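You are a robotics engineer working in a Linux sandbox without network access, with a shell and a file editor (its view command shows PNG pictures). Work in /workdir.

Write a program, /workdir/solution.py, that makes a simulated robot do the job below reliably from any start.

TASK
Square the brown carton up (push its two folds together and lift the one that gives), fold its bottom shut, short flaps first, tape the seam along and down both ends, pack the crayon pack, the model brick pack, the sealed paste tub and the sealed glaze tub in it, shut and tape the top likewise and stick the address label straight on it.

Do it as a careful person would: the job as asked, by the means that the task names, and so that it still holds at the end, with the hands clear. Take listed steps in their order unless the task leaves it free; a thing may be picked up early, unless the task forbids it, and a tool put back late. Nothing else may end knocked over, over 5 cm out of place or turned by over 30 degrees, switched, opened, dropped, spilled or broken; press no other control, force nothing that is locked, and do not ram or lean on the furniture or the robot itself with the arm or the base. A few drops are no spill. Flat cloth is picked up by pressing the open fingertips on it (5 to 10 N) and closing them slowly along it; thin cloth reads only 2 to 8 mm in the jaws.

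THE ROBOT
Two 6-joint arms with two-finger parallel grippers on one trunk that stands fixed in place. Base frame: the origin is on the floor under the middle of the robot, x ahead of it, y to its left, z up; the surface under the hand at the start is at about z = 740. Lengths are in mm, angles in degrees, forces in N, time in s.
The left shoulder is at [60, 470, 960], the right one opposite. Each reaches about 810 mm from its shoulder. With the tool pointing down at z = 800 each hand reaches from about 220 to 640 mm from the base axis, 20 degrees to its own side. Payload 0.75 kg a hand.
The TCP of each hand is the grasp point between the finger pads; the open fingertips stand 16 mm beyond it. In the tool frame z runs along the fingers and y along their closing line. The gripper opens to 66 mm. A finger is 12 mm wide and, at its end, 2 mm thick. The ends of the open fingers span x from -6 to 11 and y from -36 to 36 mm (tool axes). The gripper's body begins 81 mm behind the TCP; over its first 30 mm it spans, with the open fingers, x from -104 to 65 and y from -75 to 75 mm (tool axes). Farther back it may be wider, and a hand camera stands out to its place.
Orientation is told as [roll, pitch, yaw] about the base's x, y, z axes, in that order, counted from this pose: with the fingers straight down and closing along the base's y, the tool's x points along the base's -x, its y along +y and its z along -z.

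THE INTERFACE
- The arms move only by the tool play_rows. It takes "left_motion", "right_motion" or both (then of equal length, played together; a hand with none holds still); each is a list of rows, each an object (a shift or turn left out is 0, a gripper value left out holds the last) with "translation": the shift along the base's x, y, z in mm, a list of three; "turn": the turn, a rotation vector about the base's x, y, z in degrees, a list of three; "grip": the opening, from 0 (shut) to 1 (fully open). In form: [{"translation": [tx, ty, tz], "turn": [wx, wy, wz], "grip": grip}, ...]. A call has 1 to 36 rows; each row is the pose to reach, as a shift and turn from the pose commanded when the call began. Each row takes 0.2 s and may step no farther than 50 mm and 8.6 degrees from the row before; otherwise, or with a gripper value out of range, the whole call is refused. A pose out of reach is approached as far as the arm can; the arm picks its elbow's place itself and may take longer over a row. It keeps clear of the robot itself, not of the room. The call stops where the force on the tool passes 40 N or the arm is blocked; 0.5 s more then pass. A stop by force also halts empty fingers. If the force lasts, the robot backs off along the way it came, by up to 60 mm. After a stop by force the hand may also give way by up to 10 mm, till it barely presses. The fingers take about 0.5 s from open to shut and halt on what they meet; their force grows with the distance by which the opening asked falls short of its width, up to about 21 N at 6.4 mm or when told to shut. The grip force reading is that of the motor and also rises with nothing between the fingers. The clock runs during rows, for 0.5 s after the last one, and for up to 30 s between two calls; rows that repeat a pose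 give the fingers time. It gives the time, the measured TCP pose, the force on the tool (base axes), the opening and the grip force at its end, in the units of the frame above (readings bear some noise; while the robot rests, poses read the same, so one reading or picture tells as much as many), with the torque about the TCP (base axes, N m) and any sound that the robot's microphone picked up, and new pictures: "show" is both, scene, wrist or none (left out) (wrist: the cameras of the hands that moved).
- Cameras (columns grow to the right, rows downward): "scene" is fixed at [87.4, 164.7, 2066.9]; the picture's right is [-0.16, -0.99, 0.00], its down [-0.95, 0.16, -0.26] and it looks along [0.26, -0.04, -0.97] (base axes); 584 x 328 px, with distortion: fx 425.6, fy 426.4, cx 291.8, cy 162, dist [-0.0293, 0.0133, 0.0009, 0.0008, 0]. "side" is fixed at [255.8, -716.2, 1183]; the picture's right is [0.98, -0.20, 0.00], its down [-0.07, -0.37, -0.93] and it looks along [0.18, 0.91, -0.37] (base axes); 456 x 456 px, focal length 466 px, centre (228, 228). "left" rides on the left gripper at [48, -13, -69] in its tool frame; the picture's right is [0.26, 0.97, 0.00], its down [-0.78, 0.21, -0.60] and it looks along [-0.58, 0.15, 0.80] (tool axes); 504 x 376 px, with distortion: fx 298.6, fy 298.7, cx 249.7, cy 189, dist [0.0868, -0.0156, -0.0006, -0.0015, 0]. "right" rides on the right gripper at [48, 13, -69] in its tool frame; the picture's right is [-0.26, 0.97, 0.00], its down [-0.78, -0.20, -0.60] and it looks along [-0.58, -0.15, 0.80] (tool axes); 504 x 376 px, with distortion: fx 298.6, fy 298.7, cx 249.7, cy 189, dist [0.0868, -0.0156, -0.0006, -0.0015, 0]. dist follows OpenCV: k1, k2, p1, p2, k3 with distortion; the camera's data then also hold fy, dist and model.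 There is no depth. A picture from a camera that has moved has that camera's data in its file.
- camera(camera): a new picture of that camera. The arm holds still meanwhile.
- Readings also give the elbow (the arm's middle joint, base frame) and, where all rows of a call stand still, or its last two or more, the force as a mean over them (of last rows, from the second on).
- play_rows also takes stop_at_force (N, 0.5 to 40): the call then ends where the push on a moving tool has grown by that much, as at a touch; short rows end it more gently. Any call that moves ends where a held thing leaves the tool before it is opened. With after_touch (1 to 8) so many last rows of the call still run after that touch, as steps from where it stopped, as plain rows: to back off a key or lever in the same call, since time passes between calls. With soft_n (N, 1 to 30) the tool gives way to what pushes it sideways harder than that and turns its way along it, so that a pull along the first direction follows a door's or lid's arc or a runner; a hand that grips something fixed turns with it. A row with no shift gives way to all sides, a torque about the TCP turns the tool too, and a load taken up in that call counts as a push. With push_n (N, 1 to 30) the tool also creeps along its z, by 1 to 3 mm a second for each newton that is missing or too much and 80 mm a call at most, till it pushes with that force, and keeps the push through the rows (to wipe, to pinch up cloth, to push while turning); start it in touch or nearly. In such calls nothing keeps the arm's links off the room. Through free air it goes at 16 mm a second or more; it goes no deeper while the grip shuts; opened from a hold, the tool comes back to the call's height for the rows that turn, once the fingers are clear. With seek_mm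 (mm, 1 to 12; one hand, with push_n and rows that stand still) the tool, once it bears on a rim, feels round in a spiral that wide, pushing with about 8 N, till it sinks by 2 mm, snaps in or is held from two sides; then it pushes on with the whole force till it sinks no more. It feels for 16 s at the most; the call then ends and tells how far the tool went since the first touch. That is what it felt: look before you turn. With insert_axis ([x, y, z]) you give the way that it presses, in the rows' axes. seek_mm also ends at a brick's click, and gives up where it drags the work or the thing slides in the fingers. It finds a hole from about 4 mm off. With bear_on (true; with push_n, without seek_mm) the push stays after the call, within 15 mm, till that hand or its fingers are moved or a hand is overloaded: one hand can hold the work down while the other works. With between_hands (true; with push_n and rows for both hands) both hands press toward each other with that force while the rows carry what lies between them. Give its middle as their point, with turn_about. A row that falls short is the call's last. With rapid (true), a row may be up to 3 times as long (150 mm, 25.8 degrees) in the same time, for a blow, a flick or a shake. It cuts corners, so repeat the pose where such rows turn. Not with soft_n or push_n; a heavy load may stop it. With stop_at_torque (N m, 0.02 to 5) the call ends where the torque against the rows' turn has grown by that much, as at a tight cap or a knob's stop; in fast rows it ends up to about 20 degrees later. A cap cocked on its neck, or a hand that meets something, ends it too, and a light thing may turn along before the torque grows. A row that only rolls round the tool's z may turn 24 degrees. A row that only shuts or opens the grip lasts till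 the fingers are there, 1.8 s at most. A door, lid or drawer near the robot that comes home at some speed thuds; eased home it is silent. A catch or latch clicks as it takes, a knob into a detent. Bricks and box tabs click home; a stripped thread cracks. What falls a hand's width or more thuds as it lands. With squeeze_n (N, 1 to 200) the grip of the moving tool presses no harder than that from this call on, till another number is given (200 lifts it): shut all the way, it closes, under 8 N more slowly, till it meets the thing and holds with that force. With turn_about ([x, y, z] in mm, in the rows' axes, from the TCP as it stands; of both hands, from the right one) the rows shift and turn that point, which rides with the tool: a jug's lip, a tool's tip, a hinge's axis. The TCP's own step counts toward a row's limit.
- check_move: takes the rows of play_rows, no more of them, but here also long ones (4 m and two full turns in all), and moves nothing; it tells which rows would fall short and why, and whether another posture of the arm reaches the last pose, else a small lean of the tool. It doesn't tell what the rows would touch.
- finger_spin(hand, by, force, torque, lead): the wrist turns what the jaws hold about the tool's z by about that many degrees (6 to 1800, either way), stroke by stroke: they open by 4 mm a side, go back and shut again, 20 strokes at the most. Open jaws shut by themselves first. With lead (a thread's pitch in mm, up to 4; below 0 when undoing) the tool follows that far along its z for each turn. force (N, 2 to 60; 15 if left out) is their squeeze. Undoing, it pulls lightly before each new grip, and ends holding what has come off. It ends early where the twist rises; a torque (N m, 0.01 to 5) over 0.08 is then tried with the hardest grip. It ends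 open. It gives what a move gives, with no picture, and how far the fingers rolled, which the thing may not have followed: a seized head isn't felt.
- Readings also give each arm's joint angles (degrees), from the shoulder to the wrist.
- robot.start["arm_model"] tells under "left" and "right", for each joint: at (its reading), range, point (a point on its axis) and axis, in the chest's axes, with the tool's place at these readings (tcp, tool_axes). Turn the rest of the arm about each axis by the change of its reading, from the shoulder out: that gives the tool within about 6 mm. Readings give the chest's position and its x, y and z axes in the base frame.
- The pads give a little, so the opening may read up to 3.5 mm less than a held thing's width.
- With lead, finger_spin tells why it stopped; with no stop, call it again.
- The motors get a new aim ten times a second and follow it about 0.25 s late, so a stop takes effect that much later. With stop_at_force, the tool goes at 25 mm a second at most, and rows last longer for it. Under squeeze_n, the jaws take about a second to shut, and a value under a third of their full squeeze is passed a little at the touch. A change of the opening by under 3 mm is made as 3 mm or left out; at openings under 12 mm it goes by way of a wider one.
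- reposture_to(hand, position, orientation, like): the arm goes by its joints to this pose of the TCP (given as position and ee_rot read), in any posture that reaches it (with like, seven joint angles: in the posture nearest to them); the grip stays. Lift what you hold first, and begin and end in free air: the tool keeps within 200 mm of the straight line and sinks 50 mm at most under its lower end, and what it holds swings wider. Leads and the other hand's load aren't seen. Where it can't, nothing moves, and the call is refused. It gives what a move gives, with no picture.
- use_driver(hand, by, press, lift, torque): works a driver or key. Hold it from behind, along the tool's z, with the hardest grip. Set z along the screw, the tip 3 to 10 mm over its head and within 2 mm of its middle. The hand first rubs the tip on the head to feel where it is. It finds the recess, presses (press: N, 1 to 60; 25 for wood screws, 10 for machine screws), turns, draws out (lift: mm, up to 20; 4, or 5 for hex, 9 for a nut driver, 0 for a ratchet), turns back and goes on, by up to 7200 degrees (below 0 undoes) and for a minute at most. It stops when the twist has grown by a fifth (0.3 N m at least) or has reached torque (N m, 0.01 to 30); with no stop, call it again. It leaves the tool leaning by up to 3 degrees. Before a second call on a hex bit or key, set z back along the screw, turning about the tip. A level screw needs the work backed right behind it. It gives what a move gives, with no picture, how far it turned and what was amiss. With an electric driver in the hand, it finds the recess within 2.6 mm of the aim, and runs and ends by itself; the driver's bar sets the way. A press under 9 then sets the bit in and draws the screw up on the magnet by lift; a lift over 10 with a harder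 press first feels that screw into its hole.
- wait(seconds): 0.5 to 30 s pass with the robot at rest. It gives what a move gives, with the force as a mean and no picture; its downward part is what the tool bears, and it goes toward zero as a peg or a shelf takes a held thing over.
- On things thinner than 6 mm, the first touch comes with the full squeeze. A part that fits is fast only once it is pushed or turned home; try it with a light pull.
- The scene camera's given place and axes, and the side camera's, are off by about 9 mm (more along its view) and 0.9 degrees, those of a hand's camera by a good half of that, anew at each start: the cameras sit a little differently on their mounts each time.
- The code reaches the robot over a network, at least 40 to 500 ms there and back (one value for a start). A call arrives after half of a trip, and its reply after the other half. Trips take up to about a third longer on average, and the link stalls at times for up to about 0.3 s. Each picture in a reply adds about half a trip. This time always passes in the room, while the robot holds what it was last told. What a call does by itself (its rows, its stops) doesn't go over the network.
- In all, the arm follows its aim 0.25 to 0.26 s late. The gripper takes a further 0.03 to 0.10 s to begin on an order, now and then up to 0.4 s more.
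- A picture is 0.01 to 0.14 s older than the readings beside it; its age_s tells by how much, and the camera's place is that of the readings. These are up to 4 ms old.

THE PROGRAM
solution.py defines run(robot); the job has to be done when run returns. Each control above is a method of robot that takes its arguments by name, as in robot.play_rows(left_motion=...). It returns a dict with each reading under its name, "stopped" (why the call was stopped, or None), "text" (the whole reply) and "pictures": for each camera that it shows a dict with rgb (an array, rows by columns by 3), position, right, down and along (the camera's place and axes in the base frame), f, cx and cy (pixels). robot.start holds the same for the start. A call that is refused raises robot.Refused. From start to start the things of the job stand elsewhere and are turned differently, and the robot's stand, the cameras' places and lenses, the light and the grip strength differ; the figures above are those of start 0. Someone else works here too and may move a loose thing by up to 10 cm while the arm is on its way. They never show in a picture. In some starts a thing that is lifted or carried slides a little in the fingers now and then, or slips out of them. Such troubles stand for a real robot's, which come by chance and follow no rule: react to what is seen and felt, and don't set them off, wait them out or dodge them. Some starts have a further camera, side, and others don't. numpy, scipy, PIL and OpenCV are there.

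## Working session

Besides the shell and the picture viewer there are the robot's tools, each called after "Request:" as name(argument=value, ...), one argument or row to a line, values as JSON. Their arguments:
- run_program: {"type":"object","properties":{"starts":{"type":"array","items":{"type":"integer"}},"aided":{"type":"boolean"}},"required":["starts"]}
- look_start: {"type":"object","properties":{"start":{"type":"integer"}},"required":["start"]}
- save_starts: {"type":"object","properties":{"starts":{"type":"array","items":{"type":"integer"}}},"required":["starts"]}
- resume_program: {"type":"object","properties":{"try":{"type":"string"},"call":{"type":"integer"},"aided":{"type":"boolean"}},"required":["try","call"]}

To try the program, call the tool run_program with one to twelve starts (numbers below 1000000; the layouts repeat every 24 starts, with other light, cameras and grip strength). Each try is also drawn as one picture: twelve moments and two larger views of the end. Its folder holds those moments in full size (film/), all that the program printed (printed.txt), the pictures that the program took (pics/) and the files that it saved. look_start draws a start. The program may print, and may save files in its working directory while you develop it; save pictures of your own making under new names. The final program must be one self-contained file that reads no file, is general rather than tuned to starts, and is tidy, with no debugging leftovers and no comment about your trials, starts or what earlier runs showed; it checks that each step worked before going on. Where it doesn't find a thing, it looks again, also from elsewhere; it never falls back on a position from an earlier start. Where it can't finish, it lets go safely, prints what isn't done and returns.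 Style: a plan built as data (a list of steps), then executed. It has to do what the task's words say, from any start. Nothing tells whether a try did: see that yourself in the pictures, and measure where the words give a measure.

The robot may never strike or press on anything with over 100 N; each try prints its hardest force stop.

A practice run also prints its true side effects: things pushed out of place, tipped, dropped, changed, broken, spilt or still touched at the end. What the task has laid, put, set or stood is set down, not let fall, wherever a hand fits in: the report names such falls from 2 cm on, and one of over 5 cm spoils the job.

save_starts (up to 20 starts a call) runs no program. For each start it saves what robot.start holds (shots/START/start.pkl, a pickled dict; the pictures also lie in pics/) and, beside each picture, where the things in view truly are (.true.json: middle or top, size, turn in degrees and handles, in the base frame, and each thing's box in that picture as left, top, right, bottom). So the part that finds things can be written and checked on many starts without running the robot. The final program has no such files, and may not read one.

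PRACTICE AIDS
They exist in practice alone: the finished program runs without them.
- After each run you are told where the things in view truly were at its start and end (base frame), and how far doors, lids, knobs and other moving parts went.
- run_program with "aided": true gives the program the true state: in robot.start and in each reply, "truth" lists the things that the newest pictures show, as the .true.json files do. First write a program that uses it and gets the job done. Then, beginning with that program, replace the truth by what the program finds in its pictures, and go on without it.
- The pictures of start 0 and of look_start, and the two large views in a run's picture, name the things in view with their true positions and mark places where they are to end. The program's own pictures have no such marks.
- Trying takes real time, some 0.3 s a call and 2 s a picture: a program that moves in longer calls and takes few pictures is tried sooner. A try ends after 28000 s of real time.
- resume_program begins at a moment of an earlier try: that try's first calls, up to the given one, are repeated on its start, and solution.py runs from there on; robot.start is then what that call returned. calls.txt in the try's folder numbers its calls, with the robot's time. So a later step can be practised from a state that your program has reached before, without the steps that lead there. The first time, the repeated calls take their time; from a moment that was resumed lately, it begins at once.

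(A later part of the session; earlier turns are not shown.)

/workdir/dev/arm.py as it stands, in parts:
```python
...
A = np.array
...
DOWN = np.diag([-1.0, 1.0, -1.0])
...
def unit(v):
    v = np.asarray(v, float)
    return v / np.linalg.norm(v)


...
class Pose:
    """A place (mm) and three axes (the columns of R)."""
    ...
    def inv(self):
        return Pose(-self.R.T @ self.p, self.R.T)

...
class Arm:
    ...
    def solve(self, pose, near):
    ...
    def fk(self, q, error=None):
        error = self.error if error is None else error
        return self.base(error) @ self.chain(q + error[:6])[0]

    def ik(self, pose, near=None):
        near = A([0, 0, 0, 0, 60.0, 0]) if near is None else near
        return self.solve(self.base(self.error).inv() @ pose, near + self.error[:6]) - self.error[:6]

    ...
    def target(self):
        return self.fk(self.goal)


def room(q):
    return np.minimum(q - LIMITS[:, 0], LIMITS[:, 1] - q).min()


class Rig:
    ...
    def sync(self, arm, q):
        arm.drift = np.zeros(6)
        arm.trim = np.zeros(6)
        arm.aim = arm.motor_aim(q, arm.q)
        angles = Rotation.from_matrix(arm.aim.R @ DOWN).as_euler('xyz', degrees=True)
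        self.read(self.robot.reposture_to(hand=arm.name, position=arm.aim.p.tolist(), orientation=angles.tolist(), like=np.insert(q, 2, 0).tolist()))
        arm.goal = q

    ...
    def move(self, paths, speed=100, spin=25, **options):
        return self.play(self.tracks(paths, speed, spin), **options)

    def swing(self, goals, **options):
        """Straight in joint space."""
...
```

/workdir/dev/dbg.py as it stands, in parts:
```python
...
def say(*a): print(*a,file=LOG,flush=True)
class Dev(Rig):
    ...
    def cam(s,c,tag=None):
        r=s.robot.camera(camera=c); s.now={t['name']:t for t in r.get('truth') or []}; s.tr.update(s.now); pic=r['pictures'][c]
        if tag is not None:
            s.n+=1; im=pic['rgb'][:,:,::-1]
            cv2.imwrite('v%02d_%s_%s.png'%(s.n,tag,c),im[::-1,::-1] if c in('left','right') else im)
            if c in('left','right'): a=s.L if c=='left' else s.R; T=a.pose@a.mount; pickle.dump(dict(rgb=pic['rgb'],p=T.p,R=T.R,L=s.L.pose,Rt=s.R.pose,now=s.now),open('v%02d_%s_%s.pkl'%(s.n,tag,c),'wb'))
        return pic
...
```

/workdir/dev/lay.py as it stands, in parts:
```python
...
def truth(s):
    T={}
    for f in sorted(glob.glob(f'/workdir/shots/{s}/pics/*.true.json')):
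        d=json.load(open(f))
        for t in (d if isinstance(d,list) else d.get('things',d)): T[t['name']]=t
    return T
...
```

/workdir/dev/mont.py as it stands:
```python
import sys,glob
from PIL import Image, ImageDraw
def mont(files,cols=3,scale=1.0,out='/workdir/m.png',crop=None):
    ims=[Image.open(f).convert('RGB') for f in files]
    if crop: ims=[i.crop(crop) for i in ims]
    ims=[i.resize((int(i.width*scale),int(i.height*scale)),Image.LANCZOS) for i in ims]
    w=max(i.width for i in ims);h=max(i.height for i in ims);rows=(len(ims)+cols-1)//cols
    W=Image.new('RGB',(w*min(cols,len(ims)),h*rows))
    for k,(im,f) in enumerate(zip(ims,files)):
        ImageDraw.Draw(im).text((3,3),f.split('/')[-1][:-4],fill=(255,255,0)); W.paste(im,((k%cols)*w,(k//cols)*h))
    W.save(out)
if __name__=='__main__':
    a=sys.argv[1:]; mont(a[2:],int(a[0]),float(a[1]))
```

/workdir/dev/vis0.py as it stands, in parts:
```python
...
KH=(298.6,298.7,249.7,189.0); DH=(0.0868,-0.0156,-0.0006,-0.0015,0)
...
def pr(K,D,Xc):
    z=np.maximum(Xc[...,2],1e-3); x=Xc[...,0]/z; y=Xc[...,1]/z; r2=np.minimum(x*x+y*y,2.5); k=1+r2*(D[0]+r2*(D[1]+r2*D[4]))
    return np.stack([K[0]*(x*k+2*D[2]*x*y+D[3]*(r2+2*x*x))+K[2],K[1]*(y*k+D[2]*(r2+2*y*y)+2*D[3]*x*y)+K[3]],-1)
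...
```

View /workdir/m.png

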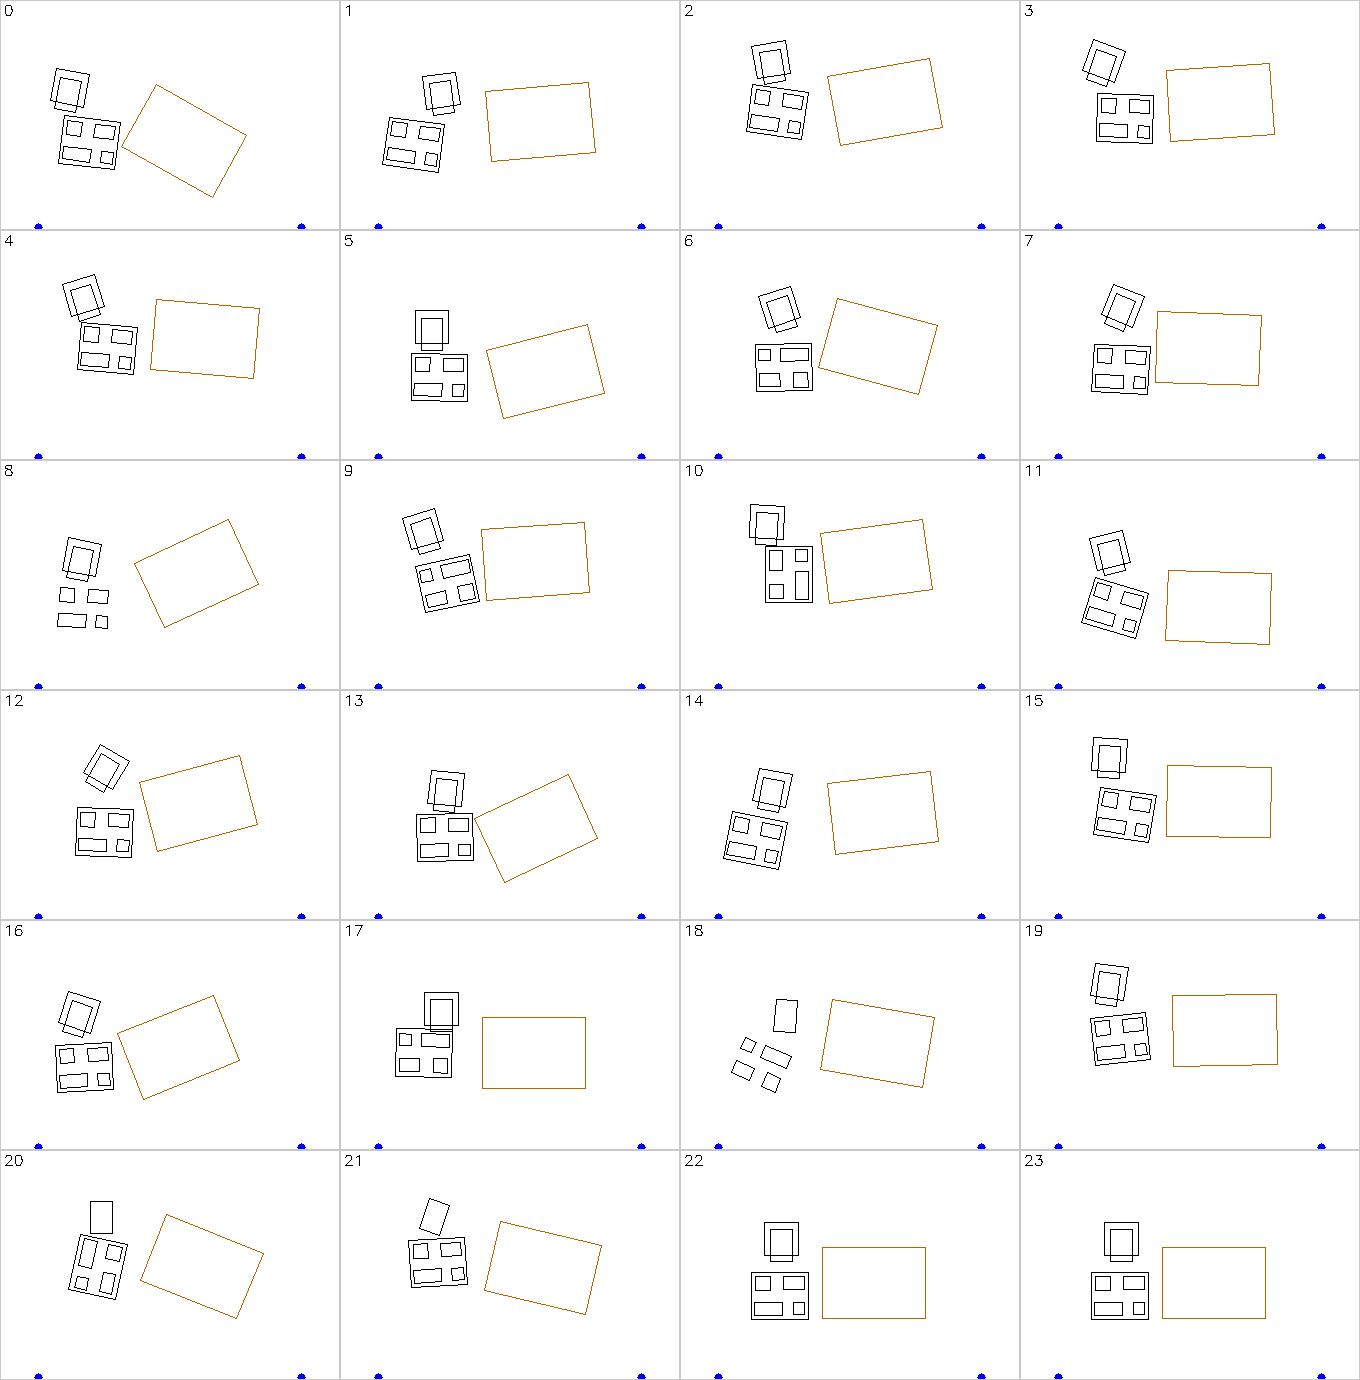

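```bash
cd /workdir; cat > dev/top.py <<'E'
import pickle,numpy as np,cv2,sys
def project(pic,P):
    R=np.array([pic['right'],pic['down'],pic['along']],float); X=(P-np.array(pic['position']))@R.T
    z=np.maximum(X[...,2],1);x=X[...,0]/z;y=X[...,1]/z;D=pic.get('dist') or [0]*5;r2=x*x+y*y;k=1+r2*(D[0]+r2*(D[1]+r2*D[4]))
    return np.stack([pic['f']*(x*k+2*D[2]*x*y+D[3]*(r2+2*x*x))+pic['cx'],pic.get('fy',pic['f'])*(y*k+D[2]*(r2+2*y*y)+2*D[3]*x*y)+pic['cy']],-1)
def top(pic,z=745,k=3,xr=(100,850),yr=(-650,520)):
    xs,ys=np.meshgrid(np.arange(xr[1],xr[0],-k),np.arange(yr[1],yr[0],-k),indexing='ij')
    uv=project(pic,np.stack([xs,ys,xs*0+z],-1).astype(float)).astype(np.float32)
    return cv2.remap(pic['rgb'],uv[...,0],uv[...,1],cv2.INTER_LINEAR)
if __name__=='__main__':
    ims=[]
    for s in range(24):
        st=pickle.load(open(f'/workdir/shots/{s}/start.pkl','rb')); im=top(st['pictures']['scene'])[:,:,::-1].copy()
        for x in(200,400,600): cv2.line(im,(0,(850-x)//3),(12,(850-x)//3),(0,255,255))
        for y in(-400,-200,0,200): cv2.line(im,((520-y)//3,238),((520-y)//3,250),(0,255,255))
        cv2.putText(im,str(s),(3,15),0,.5,(0,255,255)); ims.append(im)
    cv2.imwrite('/workdir/m.png',np.vstack([np.hstack(ims[i:i+4]) for i in range(0,24,4)]))
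E
python3 dev/top.py
```

```text
Traceback (most recent call last):
  File "/workdir/dev/top.py", line 13, in <module>
    st=pickle.load(open(f'/workdir/shots/{s}/start.pkl','rb')); im=top(st['pictures']['scene'])[:,:,::-1].copy()
                                                                   ~~~^^^^^^^^^^^^^^^^^^^^^^^^^
  File "/workdir/dev/top.py", line 8, in top
    uv=project(pic,np.stack([xs,ys,xs*0+z],-1).astype(float)).astype(np.float32)
       ~~~~~~~^^^^^^^^^^^^^^^^^^^^^^^^^^^^^^^^^^^^^^^^^^^^^^^
  File "/workdir/dev/top.py", line 4, in project
    z=np.maximum(X[...,2],1);x=X[...,0]/z;y=X[...,1]/z;D=pic.get('dist') or [0]*5;r2=x*x+y*y;k=1+r2*(D[0]+r2*(D[1]+r2*D[4]))
                                                         ^^^^^^^^^^^^^^^^^^^^^^^^
ValueError: The truth value of an array with more than one element is ambiguous. Use a.any() or a.all()
```

View /workdir/m.png

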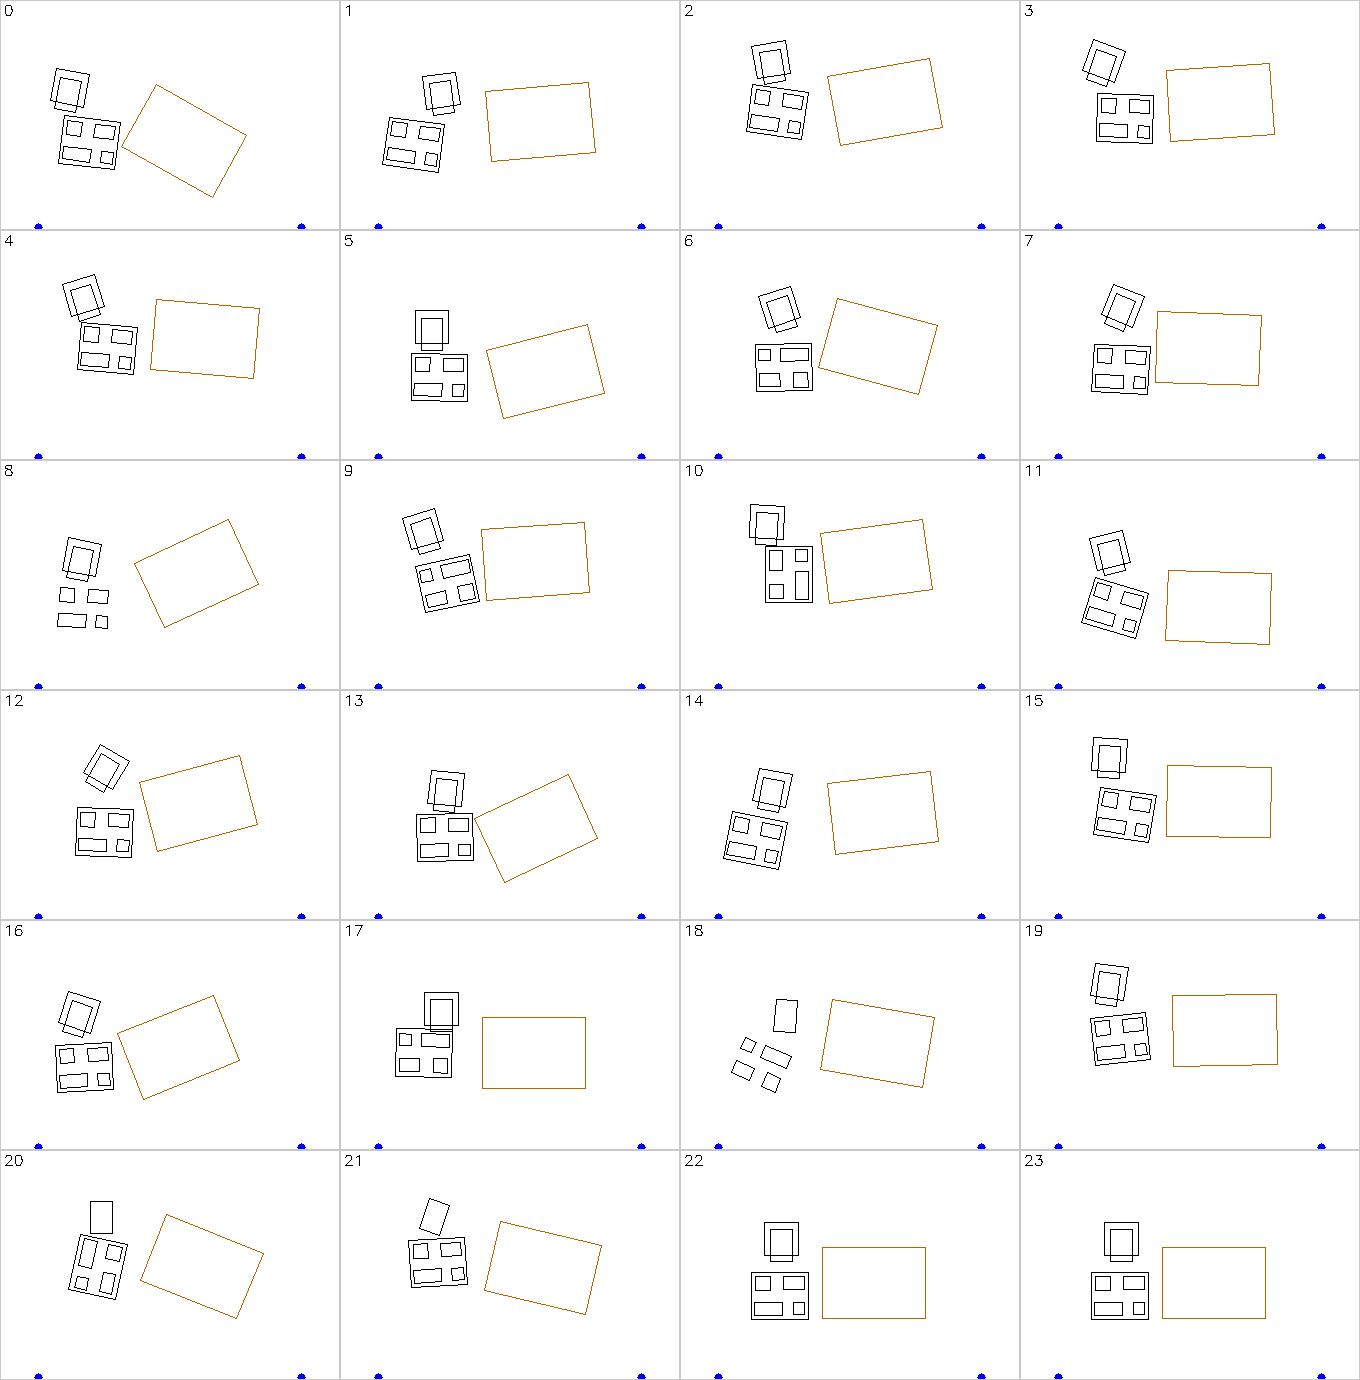

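```bash
cd /workdir; sed -i "s/D=pic.get('dist') or \[0\]\*5/D=pic.get('dist',[0]*5)/" dev/top.py && python3 dev/top.py && echo ok
```

```text
ok
```

View /workdir/m.png

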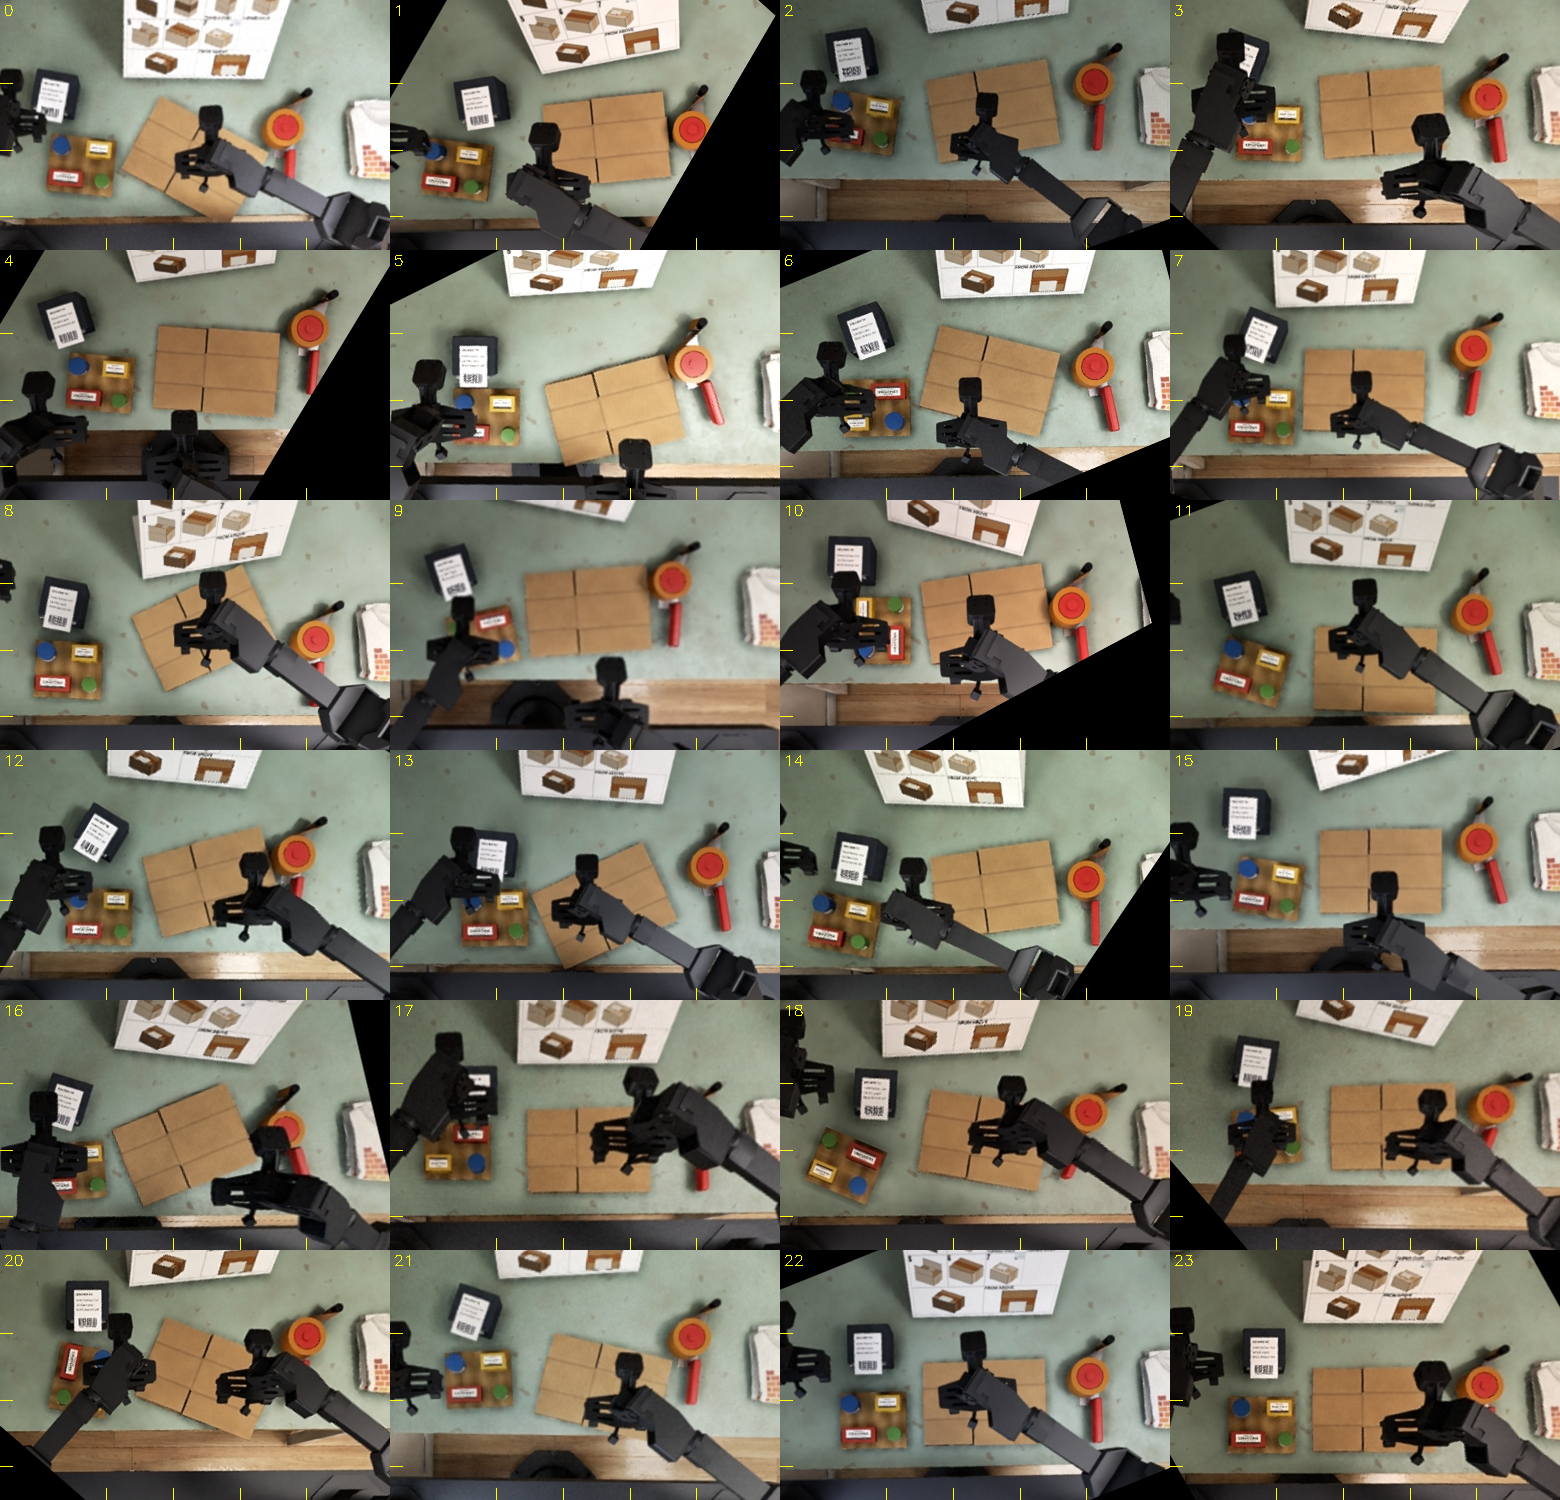

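```bash
cd /workdir
cat >> dev/dbg.py <<'E'
def tipat(p,Rm,x=2.8,y=0): return Pose(A(p,float)-Rm@A([x,y,16]),Rm)
def lookpose(arm,eye,at,up):
    al=unit(A(at,float)-eye); dn=A(up,float); dn=unit(dn-al*(al@dn)); Rc=np.column_stack([np.cross(dn,al),dn,al])
    return Pose(eye,Rc)@arm.mount.inv()
E
cat > solution.py <<'E'
import sys; sys.path.insert(0,'/workdir/dev')
from dbg import *
def run(robot):
    b=Dev(robot); L,R=b.arms
    b.sync(R,R.ik(tipat([400,-400,950],DOWN)))
    views=[([470,-400,1000],[470,-400,760],X),([520,-410,930],[520,-410,760],X),([350,-410,950],[350,-410,760],X),
      ([520,-270,900],[520,-400,770],-Y),([520,-540,900],[520,-410,770],Y),([350,-280,900],[380,-410,770],-Y),([350,-540,900],[380,-410,770],Y),([400,-330,900],[530,-410,770],Z),([640,-440,920],[530,-410,770],-X),
      ([330,-200,1050],[150,-200,820],X),([300,-200,920],[150,-200,820],-Z)]
    for i,(e,a,u) in enumerate(views):
        try:
            q=R.ik(lookpose(R,A(e,float),a,u)); say(i,q,room(q),R.fk(q).p)
            if room(q)<0: continue
            b.move({R:R.target+[0,0,max(0,950-R.target.p[2])]}) if R.target.p[2]<900 else None
            b.swing({R:q},hold=2); b.cam('right','g%d'%i)
        except Unreachable as ex: say(i,'unreach',ex)
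    for n,t in b.tr.items():
        if 'brown' not in n: say(t)
E
```

```text
(no output)
```

Request:
run_program(
  starts=[22],
  aided=true,
)

```text
start 22: the program ran to its end; ended at 6 s after 5 calls; force stops 0; side effects: none; picture: runs/013_start22/film.png
truly, at the start (base frame, mm): crayon pack middle [305.0, 290.0, 758.0], turned -90.0 degrees; brown carton inside top [350.0, -10.0, 818.0], turned -90.0 degrees; model brick pack middle [395.0, 200.0, 765.0], turned -90.0 degrees; sealed paste tub middle [395.0, 310.0, 768.0], turned -90.0 degrees; sealed glaze tub middle [305.0, 182.0, 767.0], turned -90.0 degrees; address label middle [529.0, 245.0, 815.0], turned -90.0 degrees; label feeder middle [555.0, 245.0, 777.0], turned -90.0 degrees; brown carton left bottom flap middle [310.0, 25.0, 748.0], turned to 0.0 degrees (shut 90.0, open 0.0); brown carton front bottom flap middle [306.0, -10.0, 742.0], turned to 0.0 degrees (shut 90.0, open 0.0); brown carton left wall middle [395.0, 25.0, 748.0], turned to 2.0 degrees (shut 90.0, open 0.0); order parts board middle [350.0, 250.0, 744.0], turned -90.0 degrees; brown carton back wall middle [395.0, -160.0, 751.0], turned to 178.0 degrees (shut 90.0, open 0.0); brown carton back bottom flap middle [306.0, -160.0, 751.0], turned to 0.0 degrees (shut 90.0, open 0.0); brown carton left top flap middle [480.0, 25.0, 748.0], turned to 0.0 degrees (shut 90.0, open 0.0); brown carton front top flap middle [484.0, -10.0, 742.0], turned to 0.0 degrees (shut 90.0, open 0.0); brown carton right bottom flap middle [310.0, -195.0, 744.0], turned to -0.0 degrees (shut 90.0, open 0.0)
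truly, at the end (base frame, mm): crayon pack middle [305.0, 290.0, 758.0], turned -90.0 degrees; brown carton inside top [350.0, -10.0, 818.0], turned -90.0 degrees; model brick pack middle [395.0, 200.0, 765.0], turned -90.0 degrees; sealed paste tub middle [395.0, 310.0, 768.0], turned -90.0 degrees; sealed glaze tub middle [305.0, 182.0, 767.0], turned -90.0 degrees; address label middle [529.0, 245.0, 815.0], turned -90.0 degrees; red tape gun middle [421.0, -395.0, 769.0], turned 0.0 degrees; brown carton right top flap middle [480.0, -195.0, 744.0], turned to -0.0 degrees (shut 90.0, open 0.0); brown carton right wall middle [395.0, -195.0, 744.0], turned to 2.0 degrees (shut 90.0, open 0.0); brown carton back top flap middle [484.0, -160.0, 751.0], turned to 0.0 degrees (shut 90.0, open 0.0); folded t-shirt middle [429.0, -658.0, 750.0], turned -91.0 degrees; folded t-shirt middle [420.0, -663.0, 771.0], turned -89.0 degrees; label feeder middle [555.0, 245.0, 777.0], turned -90.0 degrees; order parts board middle [350.0, 250.0, 744.0], turned -90.0 degrees; brown carton back wall middle [395.0, -160.0, 751.0], turned to 178.0 degrees (shut 90.0, open 0.0); brown carton right bottom flap middle [310.0, -195.0, 744.0], turned to -0.0 degrees (shut 90.0, open 0.0)
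truly, parts that move: brown carton left bottom flap turns from 90 (shut) to 0 (open) degrees: 0 at the start, 0 to 0 on the way, 0 at the end; brown carton front bottom flap turns from 90 (shut) to 0 (open) degrees: 0 at the start, 0 to 0 on the way, 0 at the end; brown carton left wall turns from 90 (shut) to 0 (open) degrees: 2 at the start, 2 to 2 on the way, 2 at the end; brown carton back wall turns from 90 (shut) to 0 (open) degrees: 178 at the start, 178 to 178 on the way, 178 at the end; brown carton back bottom flap turns from 90 (shut) to 0 (open) degrees: 0 at the start, 0 to 0 on the way, 0 at the end; brown carton left top flap turns from 90 (shut) to 0 (open) degrees: 0 at the start, 0 to 0 on the way, 0 at the end; brown carton front top flap turns from 90 (shut) to 0 (open) degrees: 0 at the start, 0 to 0 on the way, 0 at the end; brown carton right bottom flap turns from 90 (shut) to 0 (open) degrees: -0 at the start, -0 to -0 on the way, -0 at the end
```

```bash
cd /workdir; cat runs/013_start22/log.txt | cut -c1-200; python3 - <<'E'
import sys,pickle; sys.path.insert(0,'dev')
from arm import *
c=pickle.load(open('dev/cal2223.pkl','rb')); np.set_printoptions(suppress=True,precision=3)
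for k,(e,m) in c.items(): print(k,e,m.p,m.R)
E
```

```text
0 [  6.4  40.   64.8   8.7 110.7  -4.2] 15.295410034694783 [ 467.6 -396.8  912.6]
1 [  4.8  57.3  45.5   7.7 112.7  -5.7] 12.656917870508131 [ 517.6 -406.8  842.6]
2 [  7.2  23.4 105.1   8.8  87.   -5.6] 39.01865319648563 [ 347.6 -406.8  862.6]
2 unreach right [  5.  54.  35.   8. 126.  -5.]
3 [ 18.7  35.1  81.7  -5.   65.5 101.6] 34.87112536001984 [ 523.2 -330.1  836.5]
3 unreach right [  5.  54.  35.   8. 126.  -5.]
4 [  -6.5   29.8   91.4   13.7   59.6 -112.5] 40.150157685219156 [ 516.8 -479.9  836.5]
4 unreach right [  5.  54.  35.   8. 126.  -5.]
5 [ 29.5   7.1 129.5 -18.3  37.3 126.2] 48.47364054449065 [ 367.6 -339.2  838.1]
5 unreach right [  5.  54.  35.   8. 126.  -5.]
6 [ -10.4    1.   138.6   23.6   30.  -128.6] 39.37165884002431 [ 361.3 -480.8  836.7]
6 unreach right [  5.  54.  35.   8. 126.  -5.]
7 [ 18.7  17.4 112.1 -11.   42.3  49.5] 52.578444670959485 [ 457.  -361.3  841.5]
7 unreach right [  5.  54.  35.   8. 126.  -5.]
8 [ -1.2  41.5  67.9  15.7  69.6 163.9] 11.105836525738226 [ 591.  -429.   848.4]
8 unreach right [  5.  54.  35.   8. 126.  -5.]
9 [ 32.6  34.2  82.8  45.2 125.7  25.8] 0.28931589634100874 [ 274.2 -196.8  982.7]
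9 unreach right [  5.  54.  35.   8. 126.  -5.]
10 [ 35.5  50.6  92.   48.  121.1  13.2] 4.932264807554063 [ 226.  -196.8  873.6]
10 unreach right [  5.  54.  35.   8. 126.  -5.]
{'name': 'crayon pack', 'centre': [305.0, 290.0, 758.0], 'size': [100.0, 46.0, 20.0], 'yaw': -90.0, 'tilt': 0, 'foot_top_z': [748.0, 768.0]}
{'name': 'model brick pack', 'centre': [395.0, 200.0, 765.0], 'size': [72.0, 46.0, 34.0], 'yaw': -90.0, 'tilt': 0, 'foot_top_z': [748.0, 782.0]}
{'name': 'sealed paste tub', 'centre': [395.0, 310.0, 768.0], 'size': [52.0, 52.0, 40.0], 'yaw': -90.0, 'tilt': 0, 'foot_top_z': [748.0, 788.0]}
{'name': 'sealed glaze tub', 'centre': [305.0, 182.0, 767.0], 'size': [42.0, 42.0, 38.0], 'yaw': -90.0, 'tilt': 0, 'foot_top_z': [748.0, 786.0]}
{'name': 'address label', 'centre': [529.0, 245.0, 815.0], 'size': [76.0, 114.0, 0.0], 'yaw': -90.0, 'tilt': 0, 'foot_top_z': [814.0, 816.0]}
{'name': 'label feeder', 'centre': [555.0, 245.0, 777.0], 'size': [120.0, 118.0, 75.0], 'yaw': -90.0, 'tilt': 0, 'foot_top_z': [740.0, 815.0]}
{'name': 'order parts board', 'centre': [350.0, 250.0, 744.0], 'size': [200.0, 170.0, 8.0], 'yaw': -90.0, 'tilt': 0, 'foot_top_z': [740.0, 748.0]}
{'name': 'red tape gun', 'centre': [421.0, -395.0, 769.0], 'size': [307.0, 125.0, 58.0], 'yaw': 0.0, 'tilt': 0, 'foot_top_z': [740.0, 798.0], 'handles': [[327.0, -412.0, 769.0]]}
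{'name': 'folded t-shirt', 'centre': [420.0, -663.0, 771.0], 'size': [215.0, 244.0, 21.0], 'yaw': -89.0, 'tilt': 0, 'foot_top_z': [761.0, 781.0]}
(22, 'left') [ -0.64    0.165  -0.433   2.664  -3.608   0.526 -12.137   2.785  -0.068
  -0.01    0.317] [ 40.922 -15.385 -59.734] [[ 0.249 -0.776 -0.58 ]
 [ 0.969  0.198  0.15 ]
 [-0.002 -0.599  0.801]]
(22, 'right') [ 0.94  -0.208  0.134 -3.633  0.557 -2.975  2.039  4.594 -0.859 -0.224
  0.158] [ 49.115   9.875 -71.696] [[-0.256 -0.778 -0.574]
 [ 0.967 -0.204 -0.154]
 [ 0.003 -0.595  0.804]]
(23, 'left') [ 0.138 -0.094 -0.258 -0.252  0.414  4.289  2.009 -1.077 -2.054 -0.224
  0.425] [ 45.571 -13.78  -66.911] [[ 0.261 -0.775 -0.576]
 [ 0.965  0.206  0.16 ]
 [-0.005 -0.598  0.802]]
(23, 'right') [-0.421 -0.098 -0.163  0.905  0.496 -0.849  0.728  0.393 -1.207  0.101
  0.218] [ 42.243   5.472 -62.712] [[-0.256 -0.773 -0.58 ]
 [ 0.967 -0.205 -0.153]
 [-0.    -0.6    0.8  ]]
```

```bash
cd /workdir; sed -i 's/            b.move({R:R.target+\[0,0,max.*$/            b.swing({R:(R.goal+q)\/2+A([0,-12,0,0,0,0])})/' solution.py; sed -i 's/    for n,t in b.tr.items():/    for n,t in []:/' solution.py; tail -8 solution.py
```

```text
        try:
            q=R.ik(lookpose(R,A(e,float),a,u)); say(i,q,room(q),R.fk(q).p)
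            if room(q)<0: continue
            b.swing({R:(R.goal+q)/2+A([0,-12,0,0,0,0])})
            b.swing({R:q},hold=2); b.cam('right','g%d'%i)
        except Unreachable as ex: say(i,'unreach',ex)
    for n,t in []:
        if 'brown' not in n: say(t)
```

Request:
run_program(
  starts=[22],
  aided=true,
)

```text
start 22: the program ran to its end; ended at 67 s after 34 calls; force stops 0; side effects: none; picture: runs/014_start22/film.png
truly, at the start (base frame, mm): crayon pack middle [305.0, 290.0, 758.0], turned -90.0 degrees; brown carton inside top [350.0, -10.0, 818.0], turned -90.0 degrees; model brick pack middle [395.0, 200.0, 765.0], turned -90.0 degrees; sealed paste tub middle [395.0, 310.0, 768.0], turned -90.0 degrees; sealed glaze tub middle [305.0, 182.0, 767.0], turned -90.0 degrees; address label middle [529.0, 245.0, 815.0], turned -90.0 degrees; label feeder middle [555.0, 245.0, 777.0], turned -90.0 degrees; brown carton left bottom flap middle [310.0, 25.0, 748.0], turned to 0.0 degrees (shut 90.0, open 0.0); brown carton front bottom flap middle [306.0, -10.0, 742.0], turned to 0.0 degrees (shut 90.0, open 0.0); brown carton left wall middle [395.0, 25.0, 748.0], turned to 2.0 degrees (shut 90.0, open 0.0); order parts board middle [350.0, 250.0, 744.0], turned -90.0 degrees; brown carton back wall middle [395.0, -160.0, 751.0], turned to 178.0 degrees (shut 90.0, open 0.0); brown carton back bottom flap middle [306.0, -160.0, 751.0], turned to 0.0 degrees (shut 90.0, open 0.0); brown carton left top flap middle [480.0, 25.0, 748.0], turned to 0.0 degrees (shut 90.0, open 0.0); brown carton front top flap middle [484.0, -10.0, 742.0], turned to 0.0 degrees (shut 90.0, open 0.0); brown carton right bottom flap middle [310.0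, -195.0, 744.0], turned to -0.0 degrees (shut 90.0, open 0.0)
truly, at the end (base frame, mm): crayon pack middle [305.0, 290.0, 758.0], turned -90.0 degrees; brown carton inside top [350.0, -10.0, 818.0], turned -90.0 degrees; model brick pack middle [395.0, 200.0, 765.0], turned -90.0 degrees; sealed paste tub middle [395.0, 310.0, 768.0], turned -90.0 degrees; sealed glaze tub middle [305.0, 182.0, 767.0], turned -90.0 degrees; address label middle [529.0, 245.0, 815.0], turned -90.0 degrees; brown carton back bottom flap middle [306.0, -160.0, 751.0], turned to 0.0 degrees (shut 90.0, open 0.0); brown carton right bottom flap middle [310.0, -195.0, 744.0], turned to -0.0 degrees (shut 90.0, open 0.0); brown carton back wall middle [395.0, -160.0, 751.0], turned to 178.0 degrees (shut 90.0, open 0.0); brown carton right wall middle [395.0, -195.0, 744.0], turned to 2.0 degrees (shut 90.0, open 0.0); brown carton front bottom flap middle [306.0, -10.0, 742.0], turned to 0.0 degrees (shut 90.0, open 0.0); brown carton left bottom flap middle [310.0, 25.0, 748.0], turned to 0.0 degrees (shut 90.0, open 0.0); label feeder middle [555.0, 245.0, 777.0], turned -90.0 degrees; order parts board middle [350.0, 250.0, 744.0], turned -90.0 degrees; brown carton right top flap middle [480.0, -195.0, 744.0], turned to -0.0 degrees (shut 90.0, open 0.0); brown carton back top flap middle [484.0, -160.0, 751.0], turned to 0.0 degrees (shut 90.0, open 0.0)
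truly, parts that move: brown carton left bottom flap turns from 90 (shut) to 0 (open) degrees: 0 at the start, 0 to 0 on the way, 0 at the end; brown carton front bottom flap turns from 90 (shut) to 0 (open) degrees: 0 at the start, 0 to 0 on the way, 0 at the end; brown carton left wall turns from 90 (shut) to 0 (open) degrees: 2 at the start, 2 to 2 on the way, 2 at the end; brown carton back wall turns from 90 (shut) to 0 (open) degrees: 178 at the start, 178 to 178 on the way, 178 at the end; brown carton back bottom flap turns from 90 (shut) to 0 (open) degrees: 0 at the start, 0 to 0 on the way, 0 at the end; brown carton left top flap turns from 90 (shut) to 0 (open) degrees: 0 at the start, 0 to 0 on the way, 0 at the end; brown carton front top flap turns from 90 (shut) to 0 (open) degrees: 0 at the start, 0 to 0 on the way, 0 at the end; brown carton right bottom flap turns from 90 (shut) to 0 (open) degrees: -0 at the start, -0 to -0 on the way, -0 at the end
```

```bash
cd /workdir; D=$(ls -d runs/*start22|tail -1); python3 dev/mont.py 4 0.9 $D/v*.png
```

```text
(no output)
```

View /workdir/m.png

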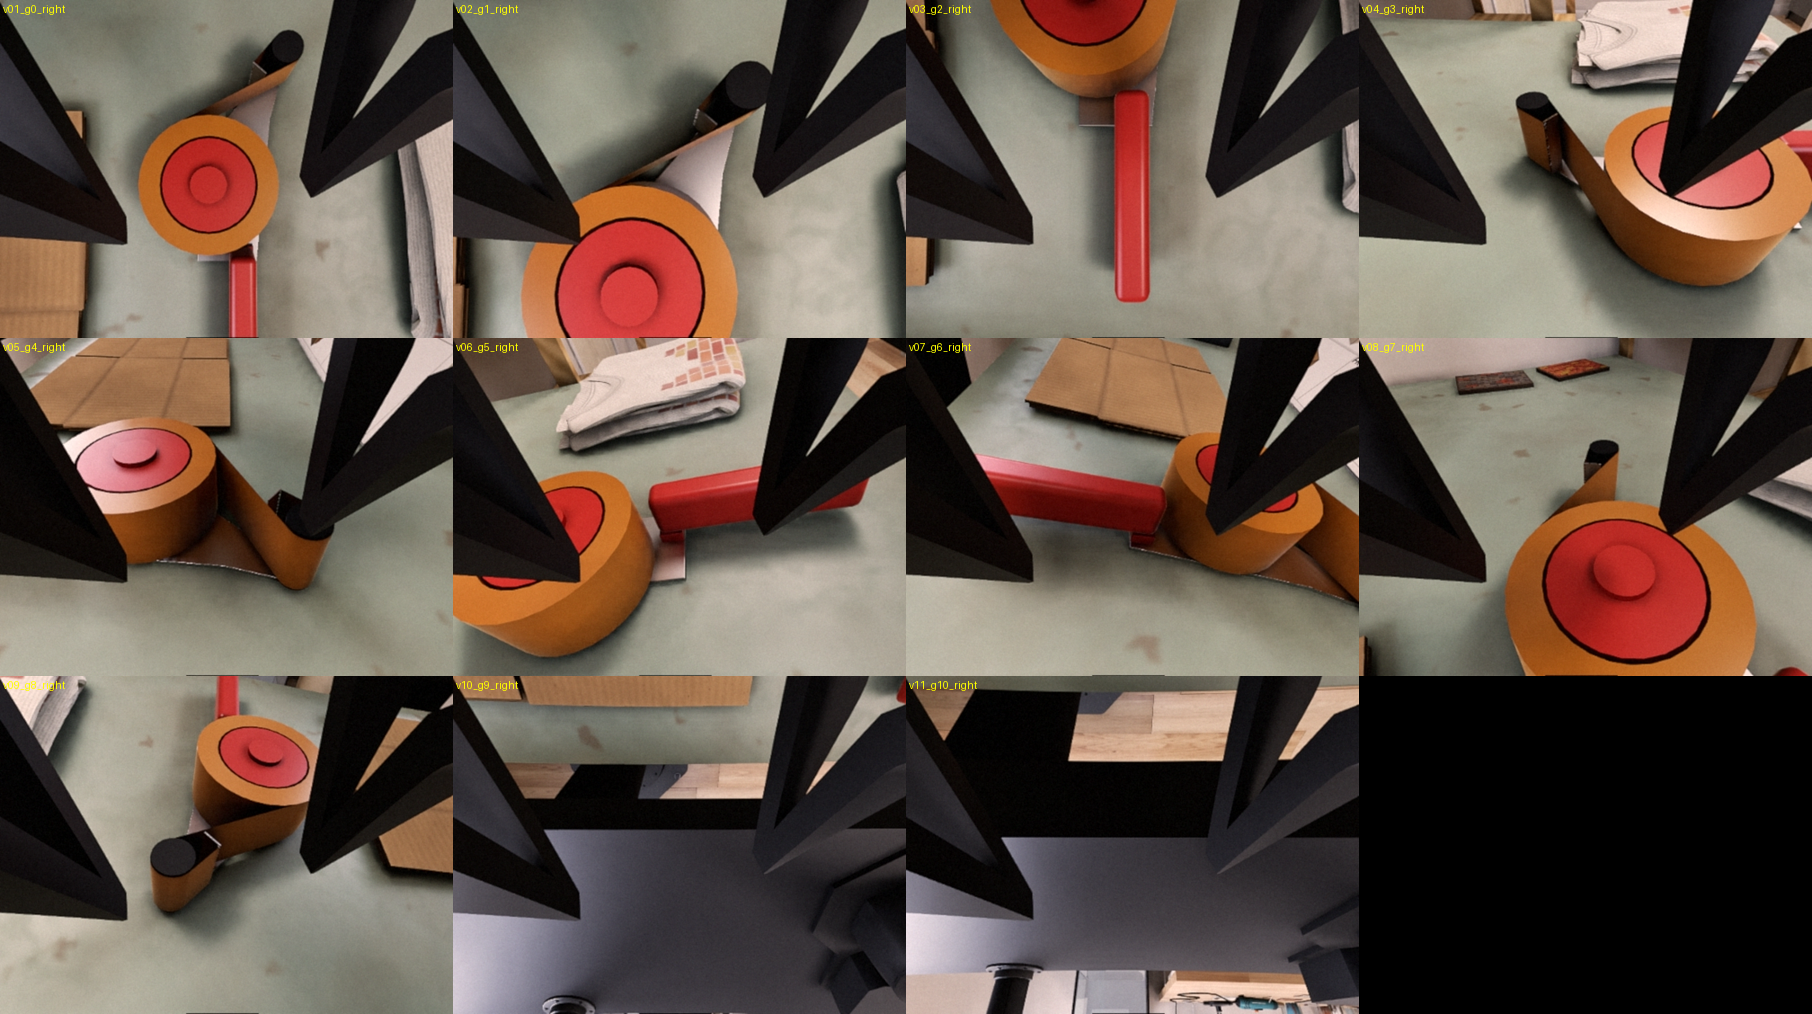

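```bash
cd /workdir; cat > dev/rect.py <<'E'
import sys,pickle; sys.path.insert(0,'/workdir/dev')
from vis0 import *
import cv2
def load(f): return pickle.load(open(f,'rb'))
def prj(v,P): return pr(KH,DH,(np.asarray(P,float)-v['p'])@v['R'])
def ray(v,uv,flipped=True):
    uv=np.array(uv,float)
    if flipped: uv=np.array([503,375])-uv
    K=np.array([[KH[0],0,KH[2]],[0,KH[1],KH[3]],[0,0,1]]); x=cv2.undistortPoints(uv.reshape(1,1,2),K,np.array(DH))[0,0]
    d=v['R']@np.r_[x,1]; return v['p'],d/np.linalg.norm(d)
def tri(rs):
    M=sum(np.eye(3)-np.outer(d,d) for p,d in rs); b=sum((np.eye(3)-np.outer(d,d))@p for p,d in rs); P=np.linalg.solve(M,b)
    return P,[round(np.linalg.norm(np.cross(P-p,d)),1) for p,d in rs]
def plane(v,o,a,b,ar,br,k=4,grid=10,gain=1.0):
    """picture of the plane o+s*a+t*b; s up, t to the left"""
    s,t=np.meshgrid(np.arange(ar[1],ar[0],-1/k),np.arange(br[1],br[0],-1/k),indexing='ij')
    uv=prj(v,np.array(o,float)+s[...,None]*np.array(a)+t[...,None]*np.array(b)).astype(np.float32)
    im=cv2.remap(v['rgb'],uv[...,0],uv[...,1],cv2.INTER_CUBIC)[:,:,::-1]
    im=(255*(im/255.)**(1/gain)).astype(np.uint8).copy()
    for g in range(int(np.ceil(ar[0]/grid))*grid,int(ar[1])+1,grid):
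        r=int((ar[1]-g)*k); cv2.putText(im,str(g),(0,r+4),0,.35,(0,255,255))
        for h in range(int(np.ceil(br[0]/grid))*grid,int(br[1])+1,grid): cv2.circle(im,(int((br[1]-h)*k),r),1,(255,255,0),-1)
    for h in range(int(np.ceil(br[0]/grid))*grid,int(br[1])+1,grid*2): cv2.putText(im,str(h),(int((br[1]-h)*k)-12,im.shape[0]-3),0,.35,(0,255,255))
    return im
def hcat(ims):
    H=max(i.shape[0] for i in ims); return np.hstack([np.pad(i,((0,H-i.shape[0]),(0,4),(0,0))) for i in ims])
E
python3 - <<'E'
import sys,glob; sys.path.insert(0,'dev')
from rect import *
V=[load(f) for f in sorted(glob.glob('runs/014_start22/v*.pkl'))]
ims=[plane(V[i],[0,0,z],[1,0,0],[0,1,0],(500,590),(-470,-390),k=6,gain=1.8) for i,z in((1,793),(8,793),(3,793))]
ims2=[plane(V[i],[0,0,z],[1,0,0],[0,1,0],r,(-460,-320),k=2.6,gain=1.3) for i,z,r in((0,793,(370,590)),(0,741,(370,590)),(2,786,(250,470)),(2,741,(250,470)))]
a,b=hcat(ims),hcat(ims2); W=max(a.shape[1],b.shape[1])
cv2.imwrite('m.png',np.vstack([np.pad(i,((0,0),(0,W-i.shape[1]),(0,0))) for i in(a,b)]))
s=1/.9
print('bench',tri([ray(V[9],((680-453)*s,(829-676)*s)),ray(V[10],((1133-906)*s,(837-676)*s))]))
for i,r in((9,829),(9,799),(9,765),(10,837),(10,761),(10,691)):
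    p,d=ray(V[i],(252,(r-676)*s)); print(i,r,p.round(),d.round(3),[(z,round((p+d*(z-p[2])/d[2])[0])) for z in(740,780,820,860)])
E
```

```text
bench (array([ 179.45168238, -198.82336963,  835.17521091]), [np.float64(0.4), np.float64(0.4)])
9 829 [ 328. -201. 1050.] [-0.57   0.01  -0.822] [(740, 113), (780, 141), (820, 169), (860, 197)]
9 799 [ 328. -201. 1050.] [-0.476  0.01  -0.879] [(740, 161), (780, 182), (820, 204), (860, 226)]
9 765 [ 328. -201. 1050.] [-0.369  0.009 -0.93 ] [(740, 205), (780, 221), (820, 237), (860, 253)]
10 837 [ 301. -201.  920.] [-0.818  0.01  -0.575] [(740, 44), (780, 101), (820, 158), (860, 215)]
10 761 [ 301. -201.  920.] [-0.634  0.01  -0.773] [(740, 153), (780, 186), (820, 218), (860, 251)]
10 691 [ 301. -201.  920.] [-0.459  0.01  -0.888] [(740, 207), (780, 228), (820, 249), (860, 269)]
```

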